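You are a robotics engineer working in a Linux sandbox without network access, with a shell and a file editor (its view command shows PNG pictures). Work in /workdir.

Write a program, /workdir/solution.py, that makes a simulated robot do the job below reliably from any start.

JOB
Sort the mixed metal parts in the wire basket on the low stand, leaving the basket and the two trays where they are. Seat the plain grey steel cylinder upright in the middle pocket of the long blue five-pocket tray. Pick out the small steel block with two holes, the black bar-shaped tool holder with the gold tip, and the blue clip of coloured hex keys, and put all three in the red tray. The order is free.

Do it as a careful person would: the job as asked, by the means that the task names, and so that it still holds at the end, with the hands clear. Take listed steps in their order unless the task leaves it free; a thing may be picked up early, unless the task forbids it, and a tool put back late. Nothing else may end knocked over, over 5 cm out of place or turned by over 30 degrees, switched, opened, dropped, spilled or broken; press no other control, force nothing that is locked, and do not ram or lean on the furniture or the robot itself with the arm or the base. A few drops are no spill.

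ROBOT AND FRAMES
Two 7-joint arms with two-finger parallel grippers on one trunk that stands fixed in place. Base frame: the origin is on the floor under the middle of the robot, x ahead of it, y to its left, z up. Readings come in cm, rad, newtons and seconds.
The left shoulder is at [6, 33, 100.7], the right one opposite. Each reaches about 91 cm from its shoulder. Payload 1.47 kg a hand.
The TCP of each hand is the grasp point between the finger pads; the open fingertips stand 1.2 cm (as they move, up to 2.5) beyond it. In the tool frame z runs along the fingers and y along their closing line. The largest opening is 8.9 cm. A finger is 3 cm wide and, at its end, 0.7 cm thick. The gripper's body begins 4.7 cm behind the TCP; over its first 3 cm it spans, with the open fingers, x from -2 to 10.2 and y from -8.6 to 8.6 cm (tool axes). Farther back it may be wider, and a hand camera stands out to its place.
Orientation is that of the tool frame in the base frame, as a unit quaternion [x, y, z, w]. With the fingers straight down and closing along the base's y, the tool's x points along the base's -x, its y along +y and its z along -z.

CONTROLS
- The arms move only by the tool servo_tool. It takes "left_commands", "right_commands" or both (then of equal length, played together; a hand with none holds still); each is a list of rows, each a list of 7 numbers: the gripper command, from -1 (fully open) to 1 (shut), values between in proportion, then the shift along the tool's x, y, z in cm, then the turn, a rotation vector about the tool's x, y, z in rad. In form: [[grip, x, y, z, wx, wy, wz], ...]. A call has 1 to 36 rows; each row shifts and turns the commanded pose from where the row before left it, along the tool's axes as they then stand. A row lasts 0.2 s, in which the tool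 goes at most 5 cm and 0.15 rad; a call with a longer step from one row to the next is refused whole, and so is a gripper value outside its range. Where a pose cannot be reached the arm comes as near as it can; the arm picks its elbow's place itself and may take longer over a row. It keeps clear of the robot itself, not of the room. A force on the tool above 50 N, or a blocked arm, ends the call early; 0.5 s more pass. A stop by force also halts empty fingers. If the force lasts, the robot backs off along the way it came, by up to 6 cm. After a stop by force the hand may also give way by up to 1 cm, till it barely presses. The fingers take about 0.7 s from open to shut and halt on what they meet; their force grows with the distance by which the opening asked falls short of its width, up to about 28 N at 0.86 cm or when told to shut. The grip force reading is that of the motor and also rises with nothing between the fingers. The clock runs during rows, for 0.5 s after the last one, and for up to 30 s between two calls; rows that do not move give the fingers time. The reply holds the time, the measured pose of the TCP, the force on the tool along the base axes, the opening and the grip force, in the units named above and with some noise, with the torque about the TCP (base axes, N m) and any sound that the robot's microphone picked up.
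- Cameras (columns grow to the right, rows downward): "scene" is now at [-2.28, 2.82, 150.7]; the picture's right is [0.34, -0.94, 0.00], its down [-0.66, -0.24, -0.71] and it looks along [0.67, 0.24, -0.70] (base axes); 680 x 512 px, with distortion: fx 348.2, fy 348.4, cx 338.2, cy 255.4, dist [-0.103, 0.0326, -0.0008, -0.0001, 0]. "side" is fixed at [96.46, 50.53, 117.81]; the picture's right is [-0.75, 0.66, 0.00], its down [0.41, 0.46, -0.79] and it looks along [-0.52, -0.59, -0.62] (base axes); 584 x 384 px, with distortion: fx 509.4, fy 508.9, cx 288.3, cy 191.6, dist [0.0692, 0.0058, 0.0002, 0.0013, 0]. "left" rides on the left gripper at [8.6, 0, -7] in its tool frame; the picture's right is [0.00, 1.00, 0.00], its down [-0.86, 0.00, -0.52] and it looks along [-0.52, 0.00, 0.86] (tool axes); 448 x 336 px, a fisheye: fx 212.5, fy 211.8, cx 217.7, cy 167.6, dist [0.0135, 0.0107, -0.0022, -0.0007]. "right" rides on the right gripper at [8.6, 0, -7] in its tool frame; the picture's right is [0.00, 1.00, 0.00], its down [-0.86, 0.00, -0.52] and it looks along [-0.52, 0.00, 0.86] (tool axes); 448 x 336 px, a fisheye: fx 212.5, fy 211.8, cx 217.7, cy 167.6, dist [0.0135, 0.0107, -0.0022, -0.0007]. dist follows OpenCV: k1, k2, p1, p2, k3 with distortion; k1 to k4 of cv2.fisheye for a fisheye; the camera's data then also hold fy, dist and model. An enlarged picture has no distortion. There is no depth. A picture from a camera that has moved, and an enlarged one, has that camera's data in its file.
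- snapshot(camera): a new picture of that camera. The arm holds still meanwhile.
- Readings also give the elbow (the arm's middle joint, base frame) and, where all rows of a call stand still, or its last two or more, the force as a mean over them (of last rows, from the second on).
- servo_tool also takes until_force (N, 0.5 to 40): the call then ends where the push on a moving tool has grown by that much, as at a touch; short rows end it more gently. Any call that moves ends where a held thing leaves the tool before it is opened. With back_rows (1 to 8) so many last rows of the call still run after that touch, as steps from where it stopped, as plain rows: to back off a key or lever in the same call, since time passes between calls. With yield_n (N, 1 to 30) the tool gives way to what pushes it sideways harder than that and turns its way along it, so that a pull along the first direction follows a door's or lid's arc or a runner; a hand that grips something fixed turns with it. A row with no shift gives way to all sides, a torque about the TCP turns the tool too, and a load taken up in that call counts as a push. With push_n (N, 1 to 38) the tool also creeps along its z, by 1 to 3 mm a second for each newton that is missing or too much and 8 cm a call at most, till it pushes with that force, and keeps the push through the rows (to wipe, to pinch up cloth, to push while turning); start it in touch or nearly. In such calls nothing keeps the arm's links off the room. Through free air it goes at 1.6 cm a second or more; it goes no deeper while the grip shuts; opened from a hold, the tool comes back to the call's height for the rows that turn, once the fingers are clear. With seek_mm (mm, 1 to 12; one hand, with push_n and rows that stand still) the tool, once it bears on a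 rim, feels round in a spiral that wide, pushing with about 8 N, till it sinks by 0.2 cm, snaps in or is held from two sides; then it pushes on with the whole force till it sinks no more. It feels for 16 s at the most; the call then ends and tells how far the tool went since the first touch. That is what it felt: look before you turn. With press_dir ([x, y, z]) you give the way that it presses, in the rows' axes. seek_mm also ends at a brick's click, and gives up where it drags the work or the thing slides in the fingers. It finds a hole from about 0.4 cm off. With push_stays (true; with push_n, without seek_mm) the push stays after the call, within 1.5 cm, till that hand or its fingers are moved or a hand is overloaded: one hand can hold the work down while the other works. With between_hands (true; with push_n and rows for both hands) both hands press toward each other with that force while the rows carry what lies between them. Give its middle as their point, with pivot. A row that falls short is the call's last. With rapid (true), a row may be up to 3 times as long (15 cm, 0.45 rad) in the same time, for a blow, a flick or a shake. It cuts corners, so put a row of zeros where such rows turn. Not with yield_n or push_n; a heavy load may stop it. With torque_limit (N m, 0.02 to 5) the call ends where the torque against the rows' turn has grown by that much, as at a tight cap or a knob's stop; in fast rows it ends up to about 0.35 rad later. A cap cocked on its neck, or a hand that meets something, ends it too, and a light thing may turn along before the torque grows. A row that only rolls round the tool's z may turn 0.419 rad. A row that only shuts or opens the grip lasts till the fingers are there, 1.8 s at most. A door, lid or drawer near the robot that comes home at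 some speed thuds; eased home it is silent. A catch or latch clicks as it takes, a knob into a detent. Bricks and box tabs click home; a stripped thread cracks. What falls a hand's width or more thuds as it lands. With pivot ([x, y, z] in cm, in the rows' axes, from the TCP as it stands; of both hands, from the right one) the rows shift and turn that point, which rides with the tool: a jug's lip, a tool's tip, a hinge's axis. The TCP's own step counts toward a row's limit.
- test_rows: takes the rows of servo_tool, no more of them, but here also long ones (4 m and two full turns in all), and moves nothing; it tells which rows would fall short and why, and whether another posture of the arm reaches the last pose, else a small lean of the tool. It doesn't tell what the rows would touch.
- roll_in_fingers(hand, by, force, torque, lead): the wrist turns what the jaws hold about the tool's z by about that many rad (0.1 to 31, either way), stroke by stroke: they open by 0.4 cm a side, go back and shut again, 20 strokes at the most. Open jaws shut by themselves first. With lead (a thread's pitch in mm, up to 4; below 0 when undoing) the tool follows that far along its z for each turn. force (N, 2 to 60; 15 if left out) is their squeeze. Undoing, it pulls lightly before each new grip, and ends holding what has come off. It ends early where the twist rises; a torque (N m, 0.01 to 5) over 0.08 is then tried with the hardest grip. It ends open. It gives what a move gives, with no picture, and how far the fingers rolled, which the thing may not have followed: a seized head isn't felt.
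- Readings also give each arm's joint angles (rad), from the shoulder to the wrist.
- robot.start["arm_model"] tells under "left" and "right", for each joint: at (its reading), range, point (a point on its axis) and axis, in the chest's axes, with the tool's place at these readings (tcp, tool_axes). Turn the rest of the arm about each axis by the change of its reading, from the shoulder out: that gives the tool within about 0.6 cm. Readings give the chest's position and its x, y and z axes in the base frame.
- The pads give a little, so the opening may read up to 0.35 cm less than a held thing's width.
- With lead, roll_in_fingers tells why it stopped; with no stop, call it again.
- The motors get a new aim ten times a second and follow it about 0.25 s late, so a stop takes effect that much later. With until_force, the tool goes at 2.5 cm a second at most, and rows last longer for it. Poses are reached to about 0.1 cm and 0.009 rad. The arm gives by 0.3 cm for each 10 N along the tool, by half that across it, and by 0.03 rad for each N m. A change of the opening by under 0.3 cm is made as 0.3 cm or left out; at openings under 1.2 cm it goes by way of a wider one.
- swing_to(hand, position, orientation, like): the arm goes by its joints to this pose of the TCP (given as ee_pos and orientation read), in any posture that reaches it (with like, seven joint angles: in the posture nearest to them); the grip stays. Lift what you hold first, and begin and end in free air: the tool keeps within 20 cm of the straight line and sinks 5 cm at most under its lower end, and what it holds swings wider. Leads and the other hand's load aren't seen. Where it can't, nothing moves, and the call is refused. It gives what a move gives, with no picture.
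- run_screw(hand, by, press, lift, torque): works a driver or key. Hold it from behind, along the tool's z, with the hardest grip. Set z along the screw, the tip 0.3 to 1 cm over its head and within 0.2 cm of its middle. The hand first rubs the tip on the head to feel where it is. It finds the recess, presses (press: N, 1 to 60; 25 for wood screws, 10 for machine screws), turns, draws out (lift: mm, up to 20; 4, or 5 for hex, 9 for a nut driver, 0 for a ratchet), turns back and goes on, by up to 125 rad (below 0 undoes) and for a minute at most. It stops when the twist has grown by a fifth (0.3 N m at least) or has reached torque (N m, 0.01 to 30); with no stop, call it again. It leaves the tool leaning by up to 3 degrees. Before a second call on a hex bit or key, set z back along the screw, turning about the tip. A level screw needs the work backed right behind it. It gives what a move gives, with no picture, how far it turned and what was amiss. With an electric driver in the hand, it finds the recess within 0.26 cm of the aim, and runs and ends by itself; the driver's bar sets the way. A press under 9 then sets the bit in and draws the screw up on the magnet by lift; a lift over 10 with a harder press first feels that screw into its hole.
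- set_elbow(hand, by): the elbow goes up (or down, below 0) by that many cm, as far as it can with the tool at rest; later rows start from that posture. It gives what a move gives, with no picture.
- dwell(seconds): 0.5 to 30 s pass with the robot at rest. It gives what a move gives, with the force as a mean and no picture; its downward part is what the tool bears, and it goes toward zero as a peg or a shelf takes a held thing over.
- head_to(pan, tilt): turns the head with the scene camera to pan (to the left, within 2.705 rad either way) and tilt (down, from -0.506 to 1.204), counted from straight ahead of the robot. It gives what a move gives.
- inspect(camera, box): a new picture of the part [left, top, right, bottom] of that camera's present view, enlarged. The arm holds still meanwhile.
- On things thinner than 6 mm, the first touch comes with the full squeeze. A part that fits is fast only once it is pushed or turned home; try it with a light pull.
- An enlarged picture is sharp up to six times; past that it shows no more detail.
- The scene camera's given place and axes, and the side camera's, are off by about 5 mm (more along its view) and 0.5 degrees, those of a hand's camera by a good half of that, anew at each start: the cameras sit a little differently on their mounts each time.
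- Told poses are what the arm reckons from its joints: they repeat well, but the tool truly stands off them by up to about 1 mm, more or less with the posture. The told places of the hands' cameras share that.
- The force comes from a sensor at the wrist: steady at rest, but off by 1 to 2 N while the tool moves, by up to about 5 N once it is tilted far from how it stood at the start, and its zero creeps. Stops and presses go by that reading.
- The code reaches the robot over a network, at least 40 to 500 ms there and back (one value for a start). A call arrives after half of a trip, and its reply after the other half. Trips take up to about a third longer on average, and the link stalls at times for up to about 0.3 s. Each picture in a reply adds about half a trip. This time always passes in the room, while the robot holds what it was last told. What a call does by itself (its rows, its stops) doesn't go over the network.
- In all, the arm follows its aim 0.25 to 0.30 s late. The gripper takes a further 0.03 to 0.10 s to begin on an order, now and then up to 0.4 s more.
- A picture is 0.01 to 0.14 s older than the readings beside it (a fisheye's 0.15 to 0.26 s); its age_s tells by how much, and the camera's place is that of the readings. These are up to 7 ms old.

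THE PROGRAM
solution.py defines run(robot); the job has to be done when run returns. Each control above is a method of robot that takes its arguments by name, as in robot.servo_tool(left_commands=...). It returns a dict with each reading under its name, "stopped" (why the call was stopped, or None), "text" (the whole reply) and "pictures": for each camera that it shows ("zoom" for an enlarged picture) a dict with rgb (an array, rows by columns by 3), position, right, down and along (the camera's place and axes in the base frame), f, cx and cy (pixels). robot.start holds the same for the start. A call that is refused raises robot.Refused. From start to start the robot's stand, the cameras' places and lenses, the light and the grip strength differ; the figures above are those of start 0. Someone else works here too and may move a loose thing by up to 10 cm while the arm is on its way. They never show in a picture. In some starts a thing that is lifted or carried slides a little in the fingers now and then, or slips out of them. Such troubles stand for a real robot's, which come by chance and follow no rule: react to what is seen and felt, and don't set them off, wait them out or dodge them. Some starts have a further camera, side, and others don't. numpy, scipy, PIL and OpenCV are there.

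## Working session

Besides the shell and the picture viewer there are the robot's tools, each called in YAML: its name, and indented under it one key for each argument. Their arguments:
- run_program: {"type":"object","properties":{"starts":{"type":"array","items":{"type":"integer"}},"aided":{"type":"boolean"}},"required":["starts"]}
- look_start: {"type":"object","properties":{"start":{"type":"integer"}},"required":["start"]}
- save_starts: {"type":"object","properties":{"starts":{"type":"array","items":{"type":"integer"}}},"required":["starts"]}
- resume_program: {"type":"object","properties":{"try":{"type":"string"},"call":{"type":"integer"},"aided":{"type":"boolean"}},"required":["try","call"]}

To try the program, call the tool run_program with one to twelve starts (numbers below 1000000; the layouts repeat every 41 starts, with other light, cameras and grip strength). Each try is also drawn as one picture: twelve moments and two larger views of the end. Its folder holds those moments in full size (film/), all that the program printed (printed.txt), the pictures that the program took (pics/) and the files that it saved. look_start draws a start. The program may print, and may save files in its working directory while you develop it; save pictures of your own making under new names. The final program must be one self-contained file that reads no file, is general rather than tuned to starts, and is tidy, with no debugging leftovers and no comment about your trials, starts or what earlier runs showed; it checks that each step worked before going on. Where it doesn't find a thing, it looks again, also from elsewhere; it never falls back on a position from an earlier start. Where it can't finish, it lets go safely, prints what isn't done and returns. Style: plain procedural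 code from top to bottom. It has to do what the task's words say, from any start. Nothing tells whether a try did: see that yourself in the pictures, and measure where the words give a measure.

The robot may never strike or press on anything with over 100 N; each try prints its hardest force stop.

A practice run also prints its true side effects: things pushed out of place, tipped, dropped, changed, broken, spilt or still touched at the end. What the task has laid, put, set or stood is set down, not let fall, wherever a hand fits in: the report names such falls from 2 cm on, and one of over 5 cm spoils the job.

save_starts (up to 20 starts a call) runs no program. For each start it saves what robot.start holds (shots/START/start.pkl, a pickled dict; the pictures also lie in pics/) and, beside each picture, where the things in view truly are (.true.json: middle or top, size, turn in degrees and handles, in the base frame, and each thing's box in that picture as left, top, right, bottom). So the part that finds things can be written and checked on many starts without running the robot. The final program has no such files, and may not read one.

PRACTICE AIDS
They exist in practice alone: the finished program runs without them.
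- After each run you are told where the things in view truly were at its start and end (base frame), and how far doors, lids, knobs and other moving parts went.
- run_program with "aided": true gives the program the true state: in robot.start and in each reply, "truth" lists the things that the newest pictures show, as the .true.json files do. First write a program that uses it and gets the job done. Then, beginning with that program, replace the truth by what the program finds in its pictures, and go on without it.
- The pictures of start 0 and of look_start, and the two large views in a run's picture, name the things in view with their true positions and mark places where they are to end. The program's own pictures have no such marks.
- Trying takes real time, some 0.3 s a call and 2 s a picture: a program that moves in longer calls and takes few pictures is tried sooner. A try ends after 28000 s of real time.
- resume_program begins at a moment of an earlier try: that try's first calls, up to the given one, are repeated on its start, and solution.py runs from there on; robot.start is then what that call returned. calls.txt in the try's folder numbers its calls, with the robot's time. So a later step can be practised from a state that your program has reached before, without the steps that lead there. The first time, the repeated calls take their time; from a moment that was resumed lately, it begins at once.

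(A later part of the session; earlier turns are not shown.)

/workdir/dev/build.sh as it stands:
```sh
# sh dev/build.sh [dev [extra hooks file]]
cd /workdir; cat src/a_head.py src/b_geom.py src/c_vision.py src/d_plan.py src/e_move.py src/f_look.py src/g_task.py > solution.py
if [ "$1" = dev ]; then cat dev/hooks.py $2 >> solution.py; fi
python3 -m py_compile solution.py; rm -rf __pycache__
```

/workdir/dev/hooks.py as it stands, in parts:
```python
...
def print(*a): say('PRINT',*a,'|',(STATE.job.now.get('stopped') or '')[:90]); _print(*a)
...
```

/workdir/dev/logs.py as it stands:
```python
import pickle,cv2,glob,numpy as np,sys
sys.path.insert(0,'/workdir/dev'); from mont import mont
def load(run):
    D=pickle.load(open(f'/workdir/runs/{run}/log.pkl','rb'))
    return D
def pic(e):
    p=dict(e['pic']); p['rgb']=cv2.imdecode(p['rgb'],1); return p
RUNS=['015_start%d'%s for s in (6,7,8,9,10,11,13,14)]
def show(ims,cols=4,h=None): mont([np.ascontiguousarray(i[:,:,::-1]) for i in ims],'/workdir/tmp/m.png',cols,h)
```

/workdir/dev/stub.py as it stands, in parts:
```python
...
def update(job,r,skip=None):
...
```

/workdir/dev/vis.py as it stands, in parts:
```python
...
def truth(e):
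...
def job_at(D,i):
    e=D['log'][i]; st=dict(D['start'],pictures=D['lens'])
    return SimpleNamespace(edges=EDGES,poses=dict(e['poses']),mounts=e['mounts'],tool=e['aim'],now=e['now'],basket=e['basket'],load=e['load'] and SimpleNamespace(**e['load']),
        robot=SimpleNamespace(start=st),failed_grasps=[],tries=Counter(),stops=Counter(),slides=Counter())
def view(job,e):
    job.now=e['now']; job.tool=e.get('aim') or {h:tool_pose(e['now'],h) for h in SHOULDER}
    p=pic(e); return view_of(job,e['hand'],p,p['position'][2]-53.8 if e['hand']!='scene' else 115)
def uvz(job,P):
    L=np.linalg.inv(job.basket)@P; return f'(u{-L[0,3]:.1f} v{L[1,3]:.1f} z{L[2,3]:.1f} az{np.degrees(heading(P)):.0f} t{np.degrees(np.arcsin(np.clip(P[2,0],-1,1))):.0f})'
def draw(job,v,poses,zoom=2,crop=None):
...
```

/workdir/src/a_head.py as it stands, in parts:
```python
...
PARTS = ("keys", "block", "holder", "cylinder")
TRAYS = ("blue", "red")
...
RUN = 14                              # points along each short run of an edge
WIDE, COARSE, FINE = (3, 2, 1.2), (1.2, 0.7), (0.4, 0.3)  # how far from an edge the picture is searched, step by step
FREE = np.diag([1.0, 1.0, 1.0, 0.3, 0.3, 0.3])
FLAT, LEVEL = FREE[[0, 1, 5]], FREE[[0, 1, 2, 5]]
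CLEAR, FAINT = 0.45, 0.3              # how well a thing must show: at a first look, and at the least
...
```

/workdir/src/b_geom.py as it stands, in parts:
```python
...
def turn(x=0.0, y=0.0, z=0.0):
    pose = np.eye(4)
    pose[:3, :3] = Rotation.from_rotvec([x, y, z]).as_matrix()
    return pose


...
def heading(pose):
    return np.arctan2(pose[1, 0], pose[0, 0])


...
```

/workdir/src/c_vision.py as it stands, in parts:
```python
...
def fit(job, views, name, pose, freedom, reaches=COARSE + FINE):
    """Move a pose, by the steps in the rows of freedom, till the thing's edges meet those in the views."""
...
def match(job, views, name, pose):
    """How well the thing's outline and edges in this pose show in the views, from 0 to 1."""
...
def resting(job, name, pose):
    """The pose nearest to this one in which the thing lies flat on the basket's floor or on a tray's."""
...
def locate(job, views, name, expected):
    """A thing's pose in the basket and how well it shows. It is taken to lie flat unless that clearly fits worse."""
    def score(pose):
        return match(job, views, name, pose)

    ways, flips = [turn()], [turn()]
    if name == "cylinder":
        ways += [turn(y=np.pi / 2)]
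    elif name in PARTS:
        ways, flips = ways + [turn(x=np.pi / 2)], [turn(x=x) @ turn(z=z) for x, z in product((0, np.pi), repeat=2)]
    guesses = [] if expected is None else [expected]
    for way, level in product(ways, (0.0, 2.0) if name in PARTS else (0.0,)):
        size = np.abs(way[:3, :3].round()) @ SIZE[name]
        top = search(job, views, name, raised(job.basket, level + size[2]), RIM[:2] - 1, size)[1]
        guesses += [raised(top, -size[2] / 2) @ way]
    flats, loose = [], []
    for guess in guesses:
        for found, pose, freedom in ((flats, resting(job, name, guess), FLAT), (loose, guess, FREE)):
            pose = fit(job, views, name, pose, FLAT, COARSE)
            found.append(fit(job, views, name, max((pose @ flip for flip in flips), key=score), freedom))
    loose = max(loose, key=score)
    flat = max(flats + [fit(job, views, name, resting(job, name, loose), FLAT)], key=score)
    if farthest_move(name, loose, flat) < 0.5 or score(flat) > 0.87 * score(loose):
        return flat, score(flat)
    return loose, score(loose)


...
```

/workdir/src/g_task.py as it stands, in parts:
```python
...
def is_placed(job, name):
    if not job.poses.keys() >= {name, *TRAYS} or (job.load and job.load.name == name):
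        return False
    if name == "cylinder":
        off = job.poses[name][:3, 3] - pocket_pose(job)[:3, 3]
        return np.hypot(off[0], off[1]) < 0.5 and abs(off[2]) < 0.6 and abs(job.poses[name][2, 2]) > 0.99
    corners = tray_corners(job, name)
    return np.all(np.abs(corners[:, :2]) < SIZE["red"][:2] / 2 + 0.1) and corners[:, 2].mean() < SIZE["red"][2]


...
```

```bash
cd /workdir; sed -n 9,40p runs/021_start25/notes.txt | cut -c1-250; grep -h "survey #" runs/019*/notes.txt runs/020*/notes.txt runs/017*/notes.txt runs/018*/notes.txt | grep -oE "\| [a-z]{3} [0-9.]+ \*\*\[[^]]*\] a-?[0-9]+ t[0-9]+/[0-9]+" | awk '{k=$2; c[k]++; if (c[k]<=14) print}' | sort | head -70
```

```text
  64.3      blu(u-1.1 v0.4 z0.8 az45 t-0) red(u-11.1 v0.5 z2.0 az45 t0) cyl(u16.9 v8.1 z3.0 az-43 t-0) key(u6.8 v6.1 z1.4 az135 t0) hol(u15.9 v-0.9 z1.0 az45 t0) blo(u6.8 v-8.0 z0.9 az45 t0)
  64.3 PLAN keys left relay cost 0.51 pick (u7.0 v6.1 z3.6 az-45 t15) place (u8.5 v2.8 z3.6 az45 t15) drop 0.0 4s
  94.1     remeasure #17 keys True 0.69 **[ 0.89 -0.96 -0.09] a-0 t0/0
 100.2     load #18 keys shift 0.14 swing 0 e0.08
 106.5     load #19 keys shift 0.03 swing 0 e0.06
 106.5     aim cost 0.10 of inf (u8.5 v4.1 z3.6 az45 t15) drop 0.0
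 114.1     lower 0.00
 132.3 survey #23 views 4 | blu 0.83 e0.07 | red 0.79 e0.08 | cyl 0.66 e0.22 | key 0.81 **[-0.05  0.04  0.42] a0 t1/0 | hol 0.76 e0.25 | blo 0.61 e0.18
 132.3      blu(u-1.2 v0.5 z0.8 az45 t0) red(u-11.1 v0.5 z2.0 az45 t-0) cyl(u16.9 v8.1 z3.0 az-44 t-0) key(u8.5 v4.6 z1.9 az-135 t-0) hol(u15.9 v-1.0 z1.0 az45 t0) blo(u6.8 v-8.0 z0.9 az45 t0)
 132.3 PLAN keys right final cost -0.15 pick (u8.5 v-0.1 z4.2 az44 t35) place (u-10.8 v-1.6 z4.1 az45 t35) drop 0.0 3s
 152.8     remeasure #24 keys True 0.68 **[-1.16 -1.17  0.42] a0 t1/0
 159.1     load #25 keys shift 0.04 swing 0 **[-0.01  0.11  0.4 ] a0 t2/0
 162.0 SABOTAGE keys (u-1.2 v3.8 z7.7 az-135 t-0)
 163.4 PRINT Trouble: let go on purpose | 
 181.1 survey #29 views 4 | blu 0.80 e0.07 | red 0.79 e0.05 | cyl 0.67 e0.21 | key 0.61 e0.12 | hol 0.78 e0.23 | blo 0.60 e0.15
 181.1      blu(u-1.4 v0.2 z0.8 az45 t0) red(u-11.1 v0.5 z2.0 az45 t0) cyl(u16.8 v8.1 z3.0 az-53 t-0) key(u-1.8 v3.6 z3.2 az-138 t-1) hol(u15.9 v-1.0 z1.0 az45 t0) blo(u6.8 v-8.0 z0.9 az45 t0)
 181.1 PLAN keys right final cost -0.15 pick (u-1.5 v-1.1 z5.5 az43 t36) place (u-10.9 v-1.6 z4.1 az45 t35) drop 0.0 3s
 202.7     remeasure #30 keys True 0.51 **[1.57 1.33 0.16] a-0 t1/0
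 208.8     load #31 keys shift 0.09 swing 0 e0.08
 215.8     remeasure #33 red True 0.49 **[ 2.94  2.86 -0.09] a0 t0/0
 215.8     load #33 keys shift 0.02 swing 0 e0.11
 215.8     aim cost -1.20 of 1.47 (u-10.7 v-1.6 z4.1 az45 t35) drop 0.0
 220.8     lower 1.06
 222.5     remeasure #35 red True 0.49 **[ 2.97  2.94 -0.09] a0 t0/0
 222.5     load #35 keys shift 0.04 swing 0 **[0.15 0.12 0.53] a0 t0/5
 222.5     aim cost -1.20 of 1.47 (u-10.6 v-1.6 z4.1 az45 t35) drop 0.0
 227.3     lower 1.02
 228.9     remeasure #37 red True 0.51 **[ 2.95  2.96 -0.09] a0 t0/0
 228.9     load #37 keys shift 0.02 swing 0 **[0.1  0.13 0.58] a-0 t0/5
 228.9     aim cost -1.20 of 1.47 (u-10.6 v-1.6 z4.1 az45 t35) drop 0.0
 233.9     lower 1.00
 235.5     remeasure #39 red True 0.50 **[ 2.96  2.98 -0.09] a0 t0/0
| blo 0.55 **[ 0.09 -0.    0.45] a-0 t11/0
| blo 0.64 **[0.14 0.23 0.24] a-0 t0/0
| blo 0.68 **[0.02 0.37 0.  ] a-0 t0/0
| blo 0.68 **[0.04 0.37 0.04] a0 t0/0
| cyl 0.68 **[-0.01  0.37  0.  ] a0 t0/0
| cyl 0.68 **[0.01 0.41 0.  ] a0 t0/0
| cyl 0.68 **[0.03 0.43 0.  ] a0 t0/0
| cyl 0.69 **[-0.01  0.36  0.  ] a0 t0/0
| cyl 0.69 **[0.1  0.38 0.  ] a0 t0/0
| cyl 0.70 **[0.03 0.43 0.  ] a0 t0/0
| cyl 0.70 **[0.04 0.42 0.04] a0 t0/0
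| cyl 0.70 **[0.17 0.29 0.11] a0 t0/0
| cyl 0.71 **[-0.    0.42  0.  ] a0 t0/0
| hol 0.51 **[-0.23 -0.03  0.34] a-1 t5/0
| hol 0.55 **[-0.02  0.36  0.78] a-6 t25/26
| hol 0.55 **[-0.28 -0.4  -0.11] a1 t0/0
| hol 0.56 **[-0.25 -0.34 -0.11] a0 t0/0
| hol 0.57 **[0.02 0.53 0.59] a-5 t22/25
| hol 0.59 **[-0.06 -0.39 -0.05] a-0 t0/0
| hol 0.62 **[-0.21  0.19 -0.03] a0 t12/28
| hol 0.62 **[-0.24  0.17 -0.03] a0 t13/28
| hol 0.62 **[-0.24  0.34 -0.05] a1 t11/28
| hol 0.79 **[-0.02  0.43 -0.05] a0 t0/0
| hol 0.79 **[-0.02  0.44 -0.05] a0 t0/0
| hol 0.79 **[-0.05  0.38 -0.05] a0 t0/0
| hol 0.80 **[ 0.01  0.43 -0.01] a0 t0/0
| hol 0.80 **[-0.03  0.42 -0.05] a0 t0/0
| key 0.64 **[ 0.32 -0.18  0.04] a-0 t0/0
| key 0.75 **[0.04 0.35 0.  ] a0 t0/0grep: runs/020*/notes.txt: No such file or directory
grep: runs/018*/notes.txt: No such file or directory
```

```bash
cd /workdir; cat > dev/t_loc.py <<'EOF'
"""re-run logged surveys: python dev/t_loc.py RUN[:idx,idx] ..."""
exec(open('/workdir/dev/vis.py').read())
def err(n,P,T):
    d=P[:3,3]-T[:3,3]; a=0 if n=='cylinder' else (np.degrees(heading(P)-heading(T))+90)%180-90
    return d,a,np.degrees(np.arccos(min(np.abs(P[2,:3]).max(),1)))
def surveys(D):
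    L=D['log']; i=0
    while i<len(L):
        if L[i]['tag']=='survey':
            yield i+3
            i+=4
            while i<len(L) and L[i]['tag']=='survey' and abs(L[i]['now']['time']-L[i-1]['now']['time'])<0: i+=4
        else: i+=1
def redo(D,k):
    job=job_at(D,k); E=D['log'][k-3:k+1]; V=[view(job,e) for e in E]; T={};tl={}
    for e in E: a,b=truth(e); T.update(a); tl.update(b)
    before,job.poses=job.poses,{}; line=''
    for n in (*TRAYS,"cylinder","keys","holder","block"):
        P,sc=locate(job,V,n,before.get(n))
        if sc>FAINT: job.poses[n]=P
        if n not in T: line+=f' | {n[:3]} {sc:.2f} ?'; continue
        d,a,t=err(n,P,T[n]); bad=np.hypot(*d[:2])>.5 or abs(d[2])>.25 or abs(a)>3 or (abs(t-tl[n])>4 and abs(tl[n]-90)>4)
        line+=f' | {n[:3]} {sc:.2f}'+(f' **{d} a{a:.0f} t{t:.0f}/{tl[n]}' if bad else '')
    return job,V,T,line
if __name__=='__main__':
    for a in sys.argv[1:]:
        run,_,idx=a.partition(':'); D=load(run)
        for k in (map(int,idx.split(',')) if idx else surveys(D)):
            t0=time.time(); job,V,T,line=redo(D,k); print(run,k,line,'%.0fs'%(time.time()-t0),flush=True)
EOF
export OMP_NUM_THREADS=1; grep -E "survey #" runs/021_start27/notes.txt | cut -c1-200 | tail -14; python3 dev/t_loc.py 021_start25:23
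cat > tmp/a.py <<'EOF'
exec(open('/workdir/dev/t_loc.py').read().split("if __name__")[0])
D=load('021_start25'); job,V,T,line=redo(D,23); P=job.poses['keys']
R=resting(job,'keys',P)
for fl in [turn(x=x) @ turn(z=z) for x, z in product((0, np.pi), repeat=2)]:
    Q=fit(job,V,'keys',R@fl,FLAT); L=fit(job,V,'keys',R@fl,FREE); print(uvz(job,Q),match(job,V,'keys',Q),uvz(job,L),match(job,V,'keys',L),Q[2,2])
print(P[2],uvz(job,T['keys']),job.basket[2,3])
show([draw(job,v,{'keys':P,'keys_':fit(job,V,'keys',R,FLAT)},6,12) for v in V[::2]],2)
EOF
python3 tmp/a.py
```

```text
 554.4 survey #73 views 4 | blu 0.81 e0.05 | red 0.75 e0.08 | cyl 0.69 e0.09 | key 0.64 e0.16 | hol 0.78 e0.09 | blo 0.55 **[ 0.01  0.02 -0.03] a77 t0/90
 612.6 survey #81 views 4 | blu 0.80 e0.10 | red 0.75 e0.14 | cyl 0.68 e0.17 | key 0.64 e0.20 | hol 0.77 e0.15 | blo 0.73 **[ 0.2  -0.07  0.11] a-67 t10/90
 653.8 survey #86 views 4 | blu 0.81 e0.10 | red 0.75 e0.12 | cyl 0.69 e0.18 | key 0.65 e0.23 | hol 0.77 e0.14 | blo 0.57 **[ 0.02  0.04 -0.03] a-70 t0/90
 747.3 survey #100 views 12 | blu 0.83 e0.03 | red 0.75 e0.08 | cyl 0.67 e0.08 | key 0.65 e0.12 | hol 0.42 e0.01 | blo 0.61 **[-0.   -0.02 -0.03] a-66 t0/90
 821.5 survey #108 views 4 | blu 0.82 e0.10 | red 0.75 e0.12 | cyl 0.69 e0.16 | key 0.61 e0.18 | hol 0.61 e0.14 | blo 0.70 **[ 0.25 -0.08 -0.08] a-25 t12/90
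 877.1 survey #114 views 4 | blu 0.80 e0.07 | red 0.76 e0.10 | cyl 0.60 **[-0.07  0.03 -0.08] a0 t0/90 | key 0.61 e0.10 | hol 0.61 e0.09 | blo 0.70 **[ 0.24 -0.13 -0.09] a7 t11/90
 913.8 survey #118 views 4 | blu 0.84 e0.06 | red 0.77 e0.07 | cyl 0.60 **[-0.07 -0.   -0.08] a0 t3/90 | key 0.61 e0.08 | hol 0.61 e0.06 | blo 0.70 **[ 0.27 -0.17 -0.16] a7 t12/90
 952.4 survey #122 views 4 | blu 0.82 e0.06 | red 0.77 e0.07 | cyl 0.61 **[-0.07 -0.   -0.08] a0 t3/90 | key 0.61 e0.09 | hol 0.61 e0.05 | blo 0.71 **[ 0.13 -0.18  0.07] a5 t13/90
 990.6 survey #126 views 4 | blu 0.84 e0.07 | red 0.77 e0.09 | cyl 0.62 **[-0.05  0.02 -0.08] a0 t3/90 | key 0.61 e0.08 | hol 0.60 e0.08 | blo 0.61 **[ 0.01 -0.04 -0.03] a6 t0/90
1045.2 survey #133 views 4 | blu 0.82 e0.07 | red 0.78 e0.05 | cyl 0.61 e0.04 | key 0.61 e0.04 | hol 0.60 e0.03 | blo 0.70 **[ 0.19 -0.19 -0.06] a14 t12/90
1095.0 survey #141 views 4 | blu 0.78 e0.04 | red 0.77 e0.11 | cyl 0.72 e0.07 | key 0.62 e0.07 | hol 0.60 e0.04 | blo 0.70 **[ 0.2  -0.05 -0.  ] a10 t12/90
1126.3 survey #145 views 4 | blu 0.77 e0.05 | red 0.77 e0.12 | cyl 0.71 e0.06 | key 0.61 e0.14 | hol 0.61 e0.06 | blo 0.70 **[ 0.23 -0.07 -0.08] a10 t11/90
1155.0 survey #149 views 4 | blu 0.77 e0.05 | red 0.77 e0.11 | cyl 0.72 e0.06 | key 0.61 e0.08 | hol 0.61 e0.04 | blo 0.71 **[ 0.12 -0.1   0.07] a8 t13/90
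1185.2 survey #153 views 4 | blu 0.78 e0.06 | red 0.77 e0.13 | cyl 0.71 e0.07 | key 0.61 e0.13 | hol 0.61 e0.07 | blo 0.61 **[-0.02  0.06 -0.03] a9 t0/90
021_start25 23  | blu 0.83 | red 0.79 | cyl 0.66 | key 0.81 **[-0.05  0.04  0.42] a0 t1/0 | hol 0.76 | blo 0.61 9s
(u8.6 v4.6 z1.4 az-135 t-0) 0.683745251312077 (u8.5 v4.6 z1.9 az-135 t-1) 0.8053264343661442 1.0000000000000004
(u8.6 v4.5 z1.4 az45 t0) 0.5645702592115769 (u8.5 v4.5 z1.9 az45 t0) 0.6399603642230624 1.0
(u8.6 v4.5 z1.4 az-135 t-0) 0.5443577412950836 (u8.6 v4.5 z1.8 az-135 t0) 0.6057829469990145 -1.0000000000000002
(u8.6 v4.6 z1.4 az45 t0) 0.6146152365508295 (u8.5 v4.5 z1.9 az45 t0) 0.6991943442873477 -1.0000000000000002
[-0.   -0.02  1.   55.62] (u8.5 v4.6 z1.5 az-135 t0) 53.71229797603723
```

View /workdir/tmp/m.png

```text
read_image /workdir/tmp/m.png failed: ret.returncode=1, ret.stderr=b'convert: the picture is 5362x1089 pixels; each side may be at most 4096\n'
```

```bash
cd /workdir; python3 -c "
import cv2; im=cv2.imread('tmp/m.png'); cv2.imwrite('tmp/m.png',cv2.resize(im,None,fx=.3,fy=.3,interpolation=cv2.INTER_AREA))"
```

```text
(no output)
```

View /workdir/tmp/m.png

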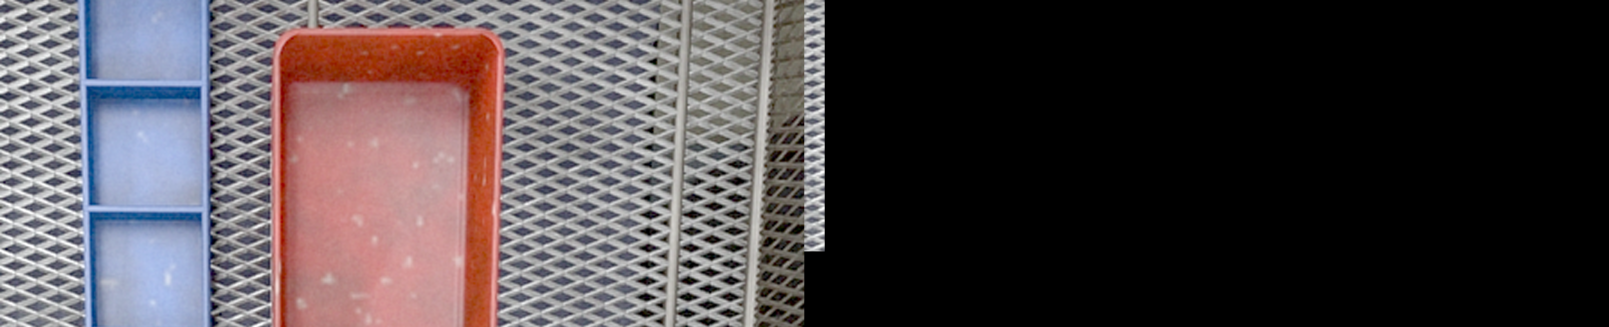

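```bash
cd /workdir; export OMP_NUM_THREADS=1; sed -i 's/V\[::2\]/V[1::2]/' tmp/a.py; python3 tmp/a.py >/dev/null; python3 -c "
import cv2; print(cv2.imread('tmp/m.png').shape)"
```

```text
(1123, 962, 3)
```

View /workdir/tmp/m.png

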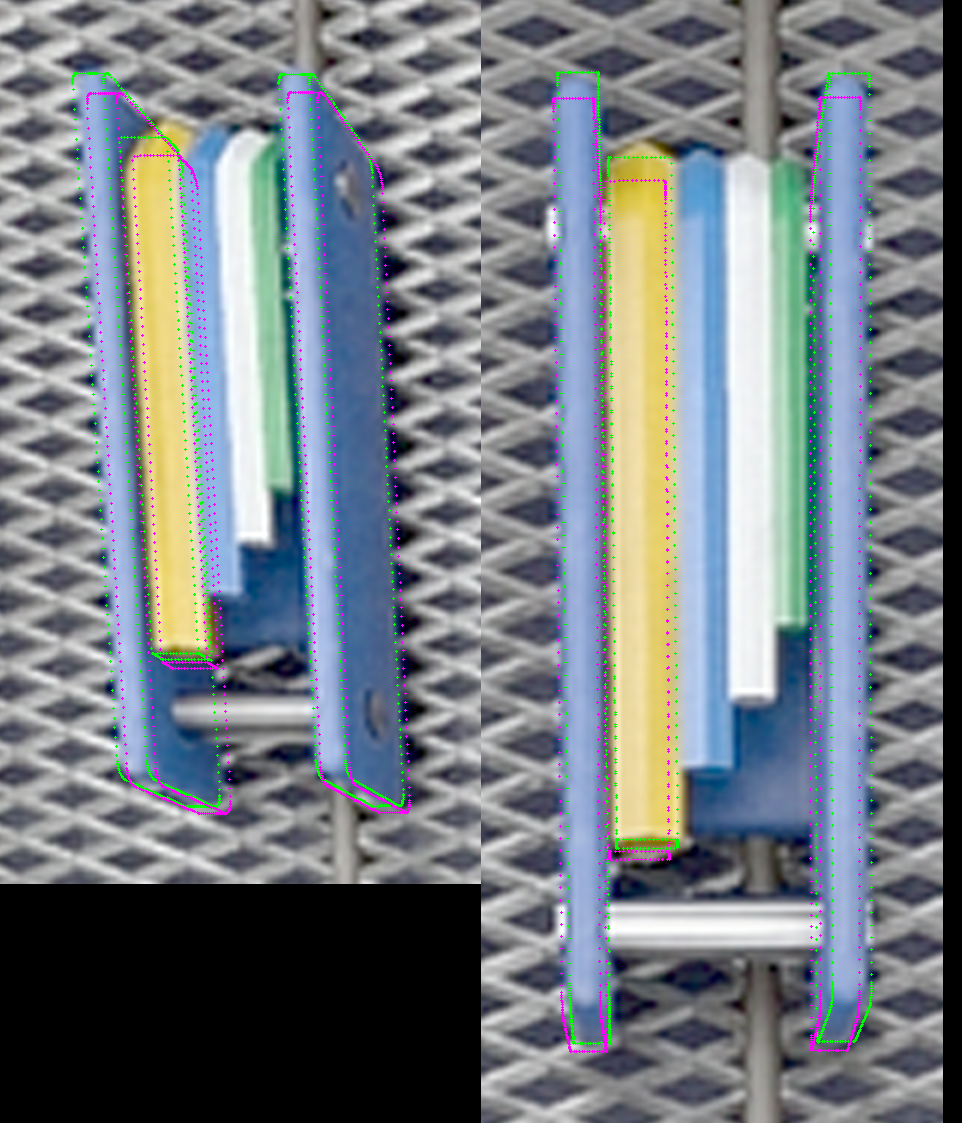

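```bash
cd /workdir; export OMP_NUM_THREADS=1; ls -d runs/*/log.pkl | tr '\n' ' '; cat > tmp/a.py <<'EOF'
exec(open('/workdir/dev/t_loc.py').read().split("if __name__")[0])
for run in ['019_start%d'%s for s in range(19,25)]+['021_start%d'%s for s in range(25,29)]:
    D=load(run)
    for k in list(surveys(D))[1:3]:
        job=job_at(D,k+1 if k+1<len(D['log']) else k); E=D['log'][k-3:k+1]; V=[view(job,e) for e in E]; T={}
        for e in E: T.update(truth(e)[0])
        line=f'{run} {k} floor {job.basket[2,3]-53.8:+.2f}'
        for n in (*TRAYS,*PARTS):
            if n not in job.poses: continue
            P=job.poses[n]; F=fit(job,V,n,resting(job,n,P),FLAT,FINE); L=fit(job,V,n,F,LEVEL,FINE*2)
            line+=f' | {n[:3]} {L[2,3]-T[n][2,3]:+.2f} {match(job,V,n,F)/match(job,V,n,L):.2f}'
        print(line,flush=True)
EOF
python3 tmp/a.py
```

```text
runs/005_start2/log.pkl runs/006_start0/log.pkl runs/009_start2/log.pkl runs/010_start2/log.pkl runs/011_start2/log.pkl runs/012_start2/log.pkl runs/012_start3/log.pkl runs/012_start4/log.pkl runs/012_start5/log.pkl runs/015_start10/log.pkl runs/015_start11/log.pkl runs/015_start13/log.pkl runs/015_start14/log.pkl runs/015_start6/log.pkl runs/015_start7/log.pkl runs/015_start8/log.pkl runs/015_start9/log.pkl runs/016_start13/log.pkl runs/016_start3/log.pkl runs/016_start6/log.pkl runs/016_start9/log.pkl runs/017_start15/log.pkl runs/017_start16/log.pkl runs/017_start17/log.pkl runs/017_start18/log.pkl runs/019_start19/log.pkl runs/019_start20/log.pkl runs/019_start21/log.pkl runs/019_start22/log.pkl runs/019_start23/log.pkl runs/019_start24/log.pkl runs/021_start25/log.pkl runs/021_start26/log.pkl runs/021_start27/log.pkl runs/021_start28/log.pkl 019_start19 16 floor +0.04 | blu -0.06 1.04 | red +0.10 0.97 | key -0.06 1.00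 | blo +0.06 1.00 | hol -0.12 0.98 | cyl +0.02 1.00
019_start19 23 floor +0.04 | blu -0.01 1.02 | red +0.12 0.96 | key +0.11 0.99 | blo +0.02 1.01 | hol -0.08 0.99 | cyl +0.09 0.99
019_start20 16 floor -0.00 | blu -0.11 1.05 | red +0.06 0.95 | key -0.01 1.00 | blo +0.08 0.99 | hol -0.18 0.98 | cyl -0.05 1.00
019_start20 23 floor -0.00 | blu -0.10 1.04 | red +0.05 0.96 | key +0.21 1.00 | blo +0.12 0.99 | hol -0.18 0.98 | cyl -0.07 1.00
019_start21 16 floor -0.08 | blu -0.11 1.01 | red -0.04 0.99 | key -0.09 1.00 | blo -0.01 0.99 | hol +0.04 0.99 | cyl +0.09 0.98
019_start21 23 floor -0.08 | blu -0.12 1.02 | red -0.05 0.99 | key +0.14 0.99 | blo -0.01 0.99 | hol +0.04 1.00 | cyl +0.08 0.98
019_start22 16 floor -0.07 | blu -0.14 1.03 | red -0.01 0.97 | key -0.14 1.01 | blo +0.02 1.00 | hol -0.16 0.99 | cyl -0.06 1.00
019_start22 23 floor -0.07 | blu -0.12 1.02 | red +0.02 0.95 | key +0.04 0.98 | blo +0.06 1.00 | hol -0.20 0.99 | cyl -0.04 0.99
019_start23 16 floor +0.04 | blu +0.01 1.02 | red +0.13 0.96 | key +0.12 1.01 | blo +0.17 1.01 | hol +0.08 1.00 | cyl +0.24 0.97
019_start23 23 floor +0.04 | blu -0.00 1.02 | red +0.12 0.97 | key +0.34 0.98 | blo +0.09 1.00 | hol +0.00 1.00 | cyl +0.26 0.97
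019_start24 16 floor +0.04 | blu -0.09 1.05 | red +0.14 0.93 | key -0.05 1.01 | blo +0.07 1.00 | hol -0.42 0.95 | cyl -0.18 1.03
019_start24 23 floor +0.04 | blu -0.01 1.02 | red +0.20 0.89 | key +0.04 1.00 | blo +0.11 0.99 | hol -0.36 0.97 | cyl -0.06 1.01
021_start25 16 floor -0.09 | blu -0.05 0.98 | red -0.02 0.99 | key -0.08 1.00 | blo +0.08 0.99 | hol +0.27 0.90 | cyl +0.33 0.94
021_start25 23 floor -0.09 | blu -0.05 0.98 | red -0.03 0.98 | key +0.39 0.85 | blo -0.05 1.03 | hol +0.22 0.94 | cyl +0.29 0.95
021_start26 16 floor +0.04 | blu -0.03 1.03 | red +0.08 0.98 | key -0.04 1.00 | blo +0.05 1.00 | hol -0.04 1.00 | cyl +0.10 0.99
021_start26 23 floor +0.04 | blu -0.04 1.02 | red +0.09 0.99 | key +0.25 0.99 | blo +0.04 1.00 | hol -0.12 0.99 | cyl +0.08 1.00
021_start27 16 floor -0.03 | blu -0.06 1.01 | red +0.06 0.95 | key -0.06 1.00 | blo -0.02 0.99 | hol -0.10 1.00 | cyl +0.15 0.97
021_start27 23 floor -0.03 | blu -0.05 1.01 | red +0.06 0.95 | key +0.14 0.93 | blo +0.01 1.00 | hol -0.06 1.01 | cyl +0.18 0.96
021_start28 16 floor +0.04 | blu +0.04 1.00 | red +0.07 0.99 | key +0.04 1.00 | blo +0.06 1.00 | hol +0.24 0.97 | cyl +0.28 0.96
021_start28 23 floor +0.04 | blu +0.02 1.01 | red +0.05 1.00 | key +0.31 0.96 | blo +0.05 1.00 | hol +0.19 0.99 | cyl +0.22 0.98
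```

```bash
cd /workdir; sed -i 's/if farthest_move(name, loose, flat) < 0.5 or/if farthest_move(name, loose, flat) < 0.8 or/' src/c_vision.py; sed -i 's|SIZE\["red"\]\[:2\] / 2 + 0.1) and|SIZE["red"][:2] / 2 + 0.5) and|' src/g_task.py; grep -n "loose, flat" src/c_vision.py; grep -n "2 + 0.5" src/g_task.py; sh dev/build.sh dev
```

```text
273:    if farthest_move(name, loose, flat) < 0.8 or score(flat) > 0.87 * score(loose):
167:    return np.all(np.abs(corners[:, :2]) < SIZE["red"][:2] / 2 + 0.5) and corners[:, 2].mean() < SIZE["red"][2]
```

run_program:
  starts: [29,30,31,32,33,34,35,36,37,38,39,40]
  aided: true

```text
start 29: the program ran to its end; ended at 746 s after 334 calls; force stops 0; side effects: none; picture: runs/022_start29/film.png
truly, at the start (base frame, cm): steel blank middle [67.7, 20.7, 56.8], turned 135.0 degrees; blue tray third pocket top [75.0, 2.7, 54.2], turned -135.0 degrees; spare chuck jaw middle [63.4, 2.3, 54.7], turned 135.0 degrees; reject tray middle [82.0, -4.2, 55.8], turned -135.0 degrees; turning tool holder middle [62.1, 13.7, 55.0], turned 135.0 degrees; hex key set middle [73.3, 12.3, 55.2], turned 135.0 degrees; bright parts basket middle [74.0, 3.1, 64.1], turned 135.0 degrees; pocket tray middle [75.0, 2.7, 54.6], turned -135.0 degrees; stand mat middle [71.8, 9.9, 52.7], its own corners [[109.8, 5.3, 53.1], [69.7, 44.7, 48.4], [36.8, 11.5, 47.6], [76.1, -27.8, 53.1]], 96% lying open
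truly, at the end (base frame, cm): steel blank middle [74.9, 2.8, 57.2], turned 103.0 degrees; blue tray third pocket top [74.9, 2.8, 54.2], turned -135.0 degrees; spare chuck jaw middle [80.8, -9.3, 55.1], turned 136.0 degrees; reject tray middle [81.9, -3.9, 55.8], turned -134.0 degrees; turning tool holder middle [82.2, -4.9, 56.7], turned 128.0 degrees; hex key set middle [82.6, -0.8, 55.6], turned -142.0 degrees
Trouble: the steel block has slipped from the fingers
All four parts are in their places.

start 30: the program ran to its end; ended at 556 s after 215 calls; force stops 0; side effects: none; picture: runs/022_start30/film.png
truly, at the start (base frame, cm): steel blank middle [64.1, 17.2, 56.8], turned 135.0 degrees; blue tray third pocket top [71.5, -0.8, 54.2], turned -135.0 degrees; spare chuck jaw middle [59.9, -1.2, 54.7], turned 135.0 degrees; reject tray middle [78.5, -7.8, 55.8], turned -135.0 degrees; turning tool holder middle [58.6, 10.2, 55.0], turned 135.0 degrees; hex key set middle [69.8, 8.7, 55.2], turned 135.0 degrees; stand mat middle [68.3, 6.4, 52.7], its own corners [[106.3, 1.7, 53.1], [66.1, 41.2, 48.4], [33.3, 7.9, 47.6], [72.6, -31.3, 53.1]], 96% lying open; bright parts basket middle [70.5, -0.5, 64.1], turned 135.0 degrees; pocket tray middle [71.5, -0.8, 54.6], turned -135.0 degrees
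truly, at the end (base frame, cm): steel blank middle [71.4, -0.7, 57.2], turned 136.0 degrees; blue tray third pocket top [71.4, -0.7, 54.2], turned -135.0 degrees; spare chuck jaw middle [76.9, -13.0, 55.1], turned 135.0 degrees; reject tray middle [78.3, -7.6, 55.8], turned -135.0 degrees; turning tool holder middle [77.4, -9.2, 55.4], turned 131.0 degrees; hex key set middle [78.7, -3.9, 55.6], turned 45.0 degrees
All four parts are in their places.

start 31: the program ran to its end; ended at 546 s after 245 calls; force stops 0; side effects: none; picture: runs/022_start31/film.png
truly, at the start (base frame, cm): steel blank middle [67.7, 13.7, 56.8], turned 135.0 degrees; blue tray third pocket top [75.0, -4.3, 54.2], turned -135.0 degrees; spare chuck jaw middle [63.4, -4.7, 54.7], turned 135.0 degrees; reject tray middle [82.0, -11.3, 55.8], turned -135.0 degrees; turning tool holder middle [62.1, 6.7, 55.0], turned 135.0 degrees; hex key set middle [73.3, 5.2, 55.2], turned 135.0 degrees; bright parts basket middle [74.0, -4.0, 64.1], turned 135.0 degrees; stand mat middle [71.8, 2.9, 52.7], its own corners [[109.8, -1.8, 53.1], [69.7, 37.7, 48.4], [36.8, 4.4, 47.6], [76.1, -34.9, 53.1]], 96% lying open; pocket tray middle [75.0, -4.3, 54.6], turned -135.0 degrees
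truly, at the end (base frame, cm): steel blank middle [74.9, -4.4, 57.2], turned 132.0 degrees; blue tray third pocket top [75.0, -4.4, 54.2], turned -135.0 degrees; spare chuck jaw middle [81.2, -16.6, 55.1], turned 136.0 degrees; reject tray middle [82.1, -11.5, 55.8], turned -134.0 degrees; turning tool holder middle [81.2, -13.1, 55.4], turned 136.0 degrees; hex key set middle [82.1, -8.0, 55.6], turned -134.0 degrees
All four parts are in their places.

start 32: the program ran to its end; ended at 922 s after 422 calls; force stops 0; side effects: none; picture: runs/022_start32/film.png
truly, at the start (base frame, cm): steel blank middle [67.7, 20.7, 56.8], turned 135.0 degrees; blue tray third pocket top [75.0, 2.7, 54.2], turned -135.0 degrees; spare chuck jaw middle [63.4, 2.3, 54.7], turned 135.0 degrees; reject tray middle [82.0, -4.2, 55.8], turned -135.0 degrees; turning tool holder middle [62.1, 13.7, 55.0], turned 135.0 degrees; hex key set middle [73.3, 12.3, 55.2], turned 135.0 degrees
truly, at the end (base frame, cm): steel blank middle [75.0, 2.5, 57.2], turned 144.0 degrees; blue tray third pocket top [75.0, 2.6, 54.2], turned -135.0 degrees; spare chuck jaw middle [81.0, -9.8, 55.1], turned 137.0 degrees; reject tray middle [82.0, -4.5, 55.8], turned -133.0 degrees; turning tool holder middle [81.1, -6.0, 55.2], turned 131.0 degrees; hex key set middle [82.1, -0.9, 55.6], turned -133.0 degrees
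Trouble: the steel block has slipped from the fingers
Trouble: the tool holder has slipped from the fingers
Trouble: the tool holder has slipped from the fingers
Trouble: the steel cylinder has slid in the fingers
All four parts are in their places.

start 33: the program ran to its end; ended at 468 s after 215 calls; force stops 0; side effects: none; picture: runs/022_start33/film.png
truly, at the start (base frame, cm): steel blank middle [64.1, 17.2, 56.8], turned 135.0 degrees; blue tray third pocket top [71.5, -0.8, 54.2], turned -135.0 degrees; spare chuck jaw middle [59.9, -1.2, 54.7], turned 135.0 degrees; reject tray middle [78.5, -7.8, 55.8], turned -135.0 degrees; turning tool holder middle [58.6, 10.2, 55.0], turned 135.0 degrees; hex key set middle [69.8, 8.7, 55.2], turned 135.0 degrees; stand mat middle [68.3, 6.4, 52.7], its own corners [[106.3, 1.7, 53.1], [66.1, 41.2, 48.4], [33.3, 7.9, 47.6], [72.6, -31.3, 53.1]], 96% lying open; bright parts basket middle [70.5, -0.5, 64.1], turned 135.0 degrees; pocket tray middle [71.5, -0.8, 54.6], turned -135.0 degrees
truly, at the end (base frame, cm): steel blank middle [71.4, -0.9, 57.2], turned 135.0 degrees; blue tray third pocket top [71.4, -0.8, 54.2], turned -135.0 degrees; spare chuck jaw middle [77.2, -13.4, 55.1], turned 135.0 degrees; reject tray middle [78.6, -7.9, 55.8], turned -135.0 degrees; turning tool holder middle [77.8, -9.5, 55.4], turned 131.0 degrees; hex key set middle [78.9, -4.2, 55.6], turned -135.0 degrees
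All four parts are in their places.

start 34: the program ran to its end; ended at 708 s after 300 calls; force stops 0; side effects: none; picture: runs/022_start34/film.png
truly, at the start (base frame, cm): steel blank middle [67.7, 20.7, 56.8], turned 135.0 degrees; blue tray third pocket top [75.0, 2.7, 54.2], turned -135.0 degrees; spare chuck jaw middle [63.4, 2.3, 54.7], turned 135.0 degrees; reject tray middle [82.0, -4.2, 55.8], turned -135.0 degrees; turning tool holder middle [62.1, 13.7, 55.0], turned 135.0 degrees; hex key set middle [73.3, 12.3, 55.2], turned 135.0 degrees; bright parts basket middle [74.0, 3.1, 64.1], turned 135.0 degrees; pocket tray middle [75.0, 2.7, 54.6], turned -135.0 degrees; stand mat middle [71.8, 9.9, 52.7], its own corners [[109.8, 5.3, 53.1], [69.7, 44.7, 48.4], [36.8, 11.5, 47.6], [76.1, -27.8, 53.1]], 96% lying open
truly, at the end (base frame, cm): steel blank middle [75.3, 2.5, 57.2], turned 103.0 degrees; blue tray third pocket top [75.2, 2.5, 54.2], turned -135.0 degrees; spare chuck jaw middle [81.2, -9.9, 55.1], turned -43.0 degrees; reject tray middle [82.3, -4.5, 55.8], turned -133.0 degrees; turning tool holder middle [81.6, -6.0, 55.4], turned 133.0 degrees; hex key set middle [82.4, -0.9, 55.6], turned -133.0 degrees
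Trouble: the hex key clip has slipped from the fingers
Trouble: the steel block has slipped from the fingers
All four parts are in their places.

start 35: the program ran to its end; ended at 584 s after 247 calls; force stops 0; side effects: none; picture: runs/022_start35/film.png
truly, at the start (base frame, cm): steel blank middle [64.1, 17.2, 56.8], turned 135.0 degrees; blue tray third pocket top [71.5, -0.8, 54.2], turned -135.0 degrees; spare chuck jaw middle [59.9, -1.2, 54.7], turned 135.0 degrees; reject tray middle [78.5, -7.8, 55.8], turned -135.0 degrees; turning tool holder middle [58.6, 10.2, 55.0], turned 135.0 degrees; hex key set middle [69.8, 8.7, 55.2], turned 135.0 degrees; bright parts basket middle [70.5, -0.5, 64.1], turned 135.0 degrees; pocket tray middle [71.5, -0.8, 54.6], turned -135.0 degrees; stand mat middle [68.3, 6.4, 52.7], its own corners [[106.3, 1.7, 53.1], [66.1, 41.2, 48.4], [33.3, 7.9, 47.6], [72.6, -31.3, 53.1]], 96% lying open
truly, at the end (base frame, cm): steel blank middle [71.3, -0.7, 57.2], turned 134.0 degrees; blue tray third pocket top [71.4, -0.7, 54.2], turned -135.0 degrees; spare chuck jaw middle [77.1, -13.2, 55.1], turned 135.0 degrees; reject tray middle [78.5, -7.7, 55.8], turned -135.0 degrees; turning tool holder middle [77.6, -9.3, 55.4], turned 132.0 degrees; hex key set middle [78.7, -4.0, 55.6], turned -135.0 degrees
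All four parts are in their places.

start 36: the program ran to its end; ended at 710 s after 293 calls; force stops 0; side effects: none; picture: runs/022_start36/film.png
truly, at the start (base frame, cm): steel blank middle [67.7, 20.7, 56.8], turned 135.0 degrees; blue tray third pocket top [75.0, 2.7, 54.2], turned -135.0 degrees; spare chuck jaw middle [63.4, 2.3, 54.7], turned 135.0 degrees; reject tray middle [82.0, -4.2, 55.8], turned -135.0 degrees; turning tool holder middle [62.1, 13.7, 55.0], turned 135.0 degrees; hex key set middle [73.3, 12.3, 55.2], turned 135.0 degrees; stand mat middle [71.8, 9.9, 52.7], its own corners [[109.8, 5.3, 53.1], [69.7, 44.7, 48.4], [36.8, 11.5, 47.6], [76.1, -27.8, 53.1]], 96% lying open; bright parts basket middle [74.0, 3.1, 64.1], turned 135.0 degrees; pocket tray middle [75.0, 2.7, 54.6], turned -135.0 degrees
truly, at the end (base frame, cm): steel blank middle [74.9, 2.8, 57.2], turned 140.0 degrees; blue tray third pocket top [74.9, 2.8, 54.2], turned -135.0 degrees; spare chuck jaw middle [80.5, -9.6, 55.1], turned 135.0 degrees; reject tray middle [81.9, -4.2, 55.8], turned -135.0 degrees; turning tool holder middle [81.0, -5.7, 55.4], turned 135.0 degrees; hex key set middle [82.1, -0.6, 55.6], turned -135.0 degrees
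All four parts are in their places.

start 37: the program ran to its end; ended at 627 s after 246 calls; force stops 0; side effects: none; picture: runs/022_start37/film.png
truly, at the start (base frame, cm): steel blank middle [64.1, 17.2, 56.8], turned 135.0 degrees; blue tray third pocket top [71.5, -0.8, 54.2], turned -135.0 degrees; spare chuck jaw middle [59.9, -1.2, 54.7], turned 135.0 degrees; reject tray middle [78.5, -7.8, 55.8], turned -135.0 degrees; turning tool holder middle [58.6, 10.2, 55.0], turned 135.0 degrees; hex key set middle [69.8, 8.7, 55.2], turned 135.0 degrees; stand mat middle [68.3, 6.4, 52.7], its own corners [[106.3, 1.7, 53.1], [66.1, 41.2, 48.4], [33.3, 7.9, 47.6], [72.6, -31.3, 53.1]], 96% lying open; bright parts basket middle [70.5, -0.5, 64.1], turned 135.0 degrees; pocket tray middle [71.5, -0.8, 54.6], turned -135.0 degrees
truly, at the end (base frame, cm): steel blank middle [71.5, -0.8, 57.2], turned 134.0 degrees; blue tray third pocket top [71.4, -0.8, 54.2], turned -135.0 degrees; spare chuck jaw middle [76.9, -13.1, 55.1], turned 134.0 degrees; reject tray middle [78.4, -7.7, 55.8], turned -136.0 degrees; turning tool holder middle [77.5, -9.1, 55.4], turned 135.0 degrees; hex key set middle [78.7, -4.0, 55.6], turned -136.0 degrees
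All four parts are in their places.

start 38: the program ran to its end; ended at 771 s after 346 calls; force stops 0; side effects: none; picture: runs/022_start38/film.png
truly, at the start (base frame, cm): steel blank middle [64.1, 17.2, 56.8], turned 135.0 degrees; blue tray third pocket top [71.5, -0.8, 54.2], turned -135.0 degrees; spare chuck jaw middle [59.9, -1.2, 54.7], turned 135.0 degrees; reject tray middle [78.5, -7.8, 55.8], turned -135.0 degrees; turning tool holder middle [58.6, 10.2, 55.0], turned 135.0 degrees; hex key set middle [69.8, 8.7, 55.2], turned 135.0 degrees; bright parts basket middle [70.5, -0.5, 64.1], turned 135.0 degrees; stand mat middle [68.3, 6.4, 52.7], its own corners [[106.3, 1.7, 53.1], [66.1, 41.2, 48.4], [33.3, 7.9, 47.6], [72.6, -31.3, 53.1]], 96% lying open; pocket tray middle [71.5, -0.8, 54.6], turned -135.0 degrees
truly, at the end (base frame, cm): steel blank middle [71.4, -0.8, 57.2], turned 135.0 degrees; blue tray third pocket top [71.4, -0.8, 54.2], turned -135.0 degrees; spare chuck jaw middle [77.5, -12.9, 55.1], turned 135.0 degrees; reject tray middle [78.5, -7.8, 55.8], turned -135.0 degrees; turning tool holder middle [77.6, -9.2, 55.2], turned 130.0 degrees; hex key set middle [78.8, -4.1, 55.6], turned -135.0 degrees
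Trouble: the hex key clip has slipped from the fingers
Trouble: the tool holder has slipped from the fingers
Trouble: the tool holder has slipped from the fingers
All four parts are in their places.

start 39: the program ran to its end; ended at 534 s after 219 calls; force stops 0; side effects: none; picture: runs/022_start39/film.png
truly, at the start (base frame, cm): steel blank middle [64.1, 17.2, 56.8], turned 135.0 degrees; blue tray third pocket top [71.5, -0.8, 54.2], turned -135.0 degrees; spare chuck jaw middle [59.9, -1.2, 54.7], turned 135.0 degrees; reject tray middle [78.5, -7.8, 55.8], turned -135.0 degrees; turning tool holder middle [58.6, 10.2, 55.0], turned 135.0 degrees; hex key set middle [69.8, 8.7, 55.2], turned 135.0 degrees; stand mat middle [68.3, 6.4, 52.7], its own corners [[106.3, 1.7, 53.1], [66.1, 41.2, 48.4], [33.3, 7.9, 47.6], [72.6, -31.3, 53.1]], 96% lying open; bright parts basket middle [70.5, -0.5, 64.1], turned 135.0 degrees; pocket tray middle [71.5, -0.8, 54.6], turned -135.0 degrees
truly, at the end (base frame, cm): steel blank middle [71.4, -0.8, 57.2], turned 138.0 degrees; blue tray third pocket top [71.4, -0.8, 54.2], turned -136.0 degrees; spare chuck jaw middle [77.3, -13.0, 55.1], turned 134.0 degrees; reject tray middle [78.5, -7.8, 55.8], turned -136.0 degrees; turning tool holder middle [77.7, -9.2, 55.4], turned 130.0 degrees; hex key set middle [78.9, -4.0, 55.6], turned -136.0 degrees
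All four parts are in their places.

start 40: the program ran to its end; ended at 541 s after 246 calls; force stops 0; side effects: none; picture: runs/022_start40/film.png
truly, at the start (base frame, cm): steel blank middle [64.1, 17.2, 56.8], turned 135.0 degrees; blue tray third pocket top [71.5, -0.8, 54.2], turned -135.0 degrees; spare chuck jaw middle [59.9, -1.2, 54.7], turned 135.0 degrees; reject tray middle [78.5, -7.8, 55.8], turned -135.0 degrees; turning tool holder middle [58.6, 10.2, 55.0], turned 135.0 degrees; hex key set middle [69.8, 8.7, 55.2], turned 135.0 degrees; bright parts basket middle [70.5, -0.5, 64.1], turned 135.0 degrees; pocket tray middle [71.5, -0.8, 54.6], turned -135.0 degrees; stand mat middle [68.3, 6.4, 52.7], its own corners [[106.3, 1.7, 53.1], [66.1, 41.2, 48.4], [33.3, 7.9, 47.6], [72.6, -31.3, 53.1]], 96% lying open
truly, at the end (base frame, cm): steel blank middle [71.5, -0.6, 57.2], turned 137.0 degrees; blue tray third pocket top [71.5, -0.7, 54.2], turned -135.0 degrees; spare chuck jaw middle [77.0, -13.3, 55.1], turned 135.0 degrees; reject tray middle [78.4, -7.8, 55.8], turned -135.0 degrees; turning tool holder middle [77.5, -9.3, 55.4], turned 135.0 degrees; hex key set middle [78.7, -4.2, 55.6], turned -135.0 degrees
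All four parts are in their places.
```

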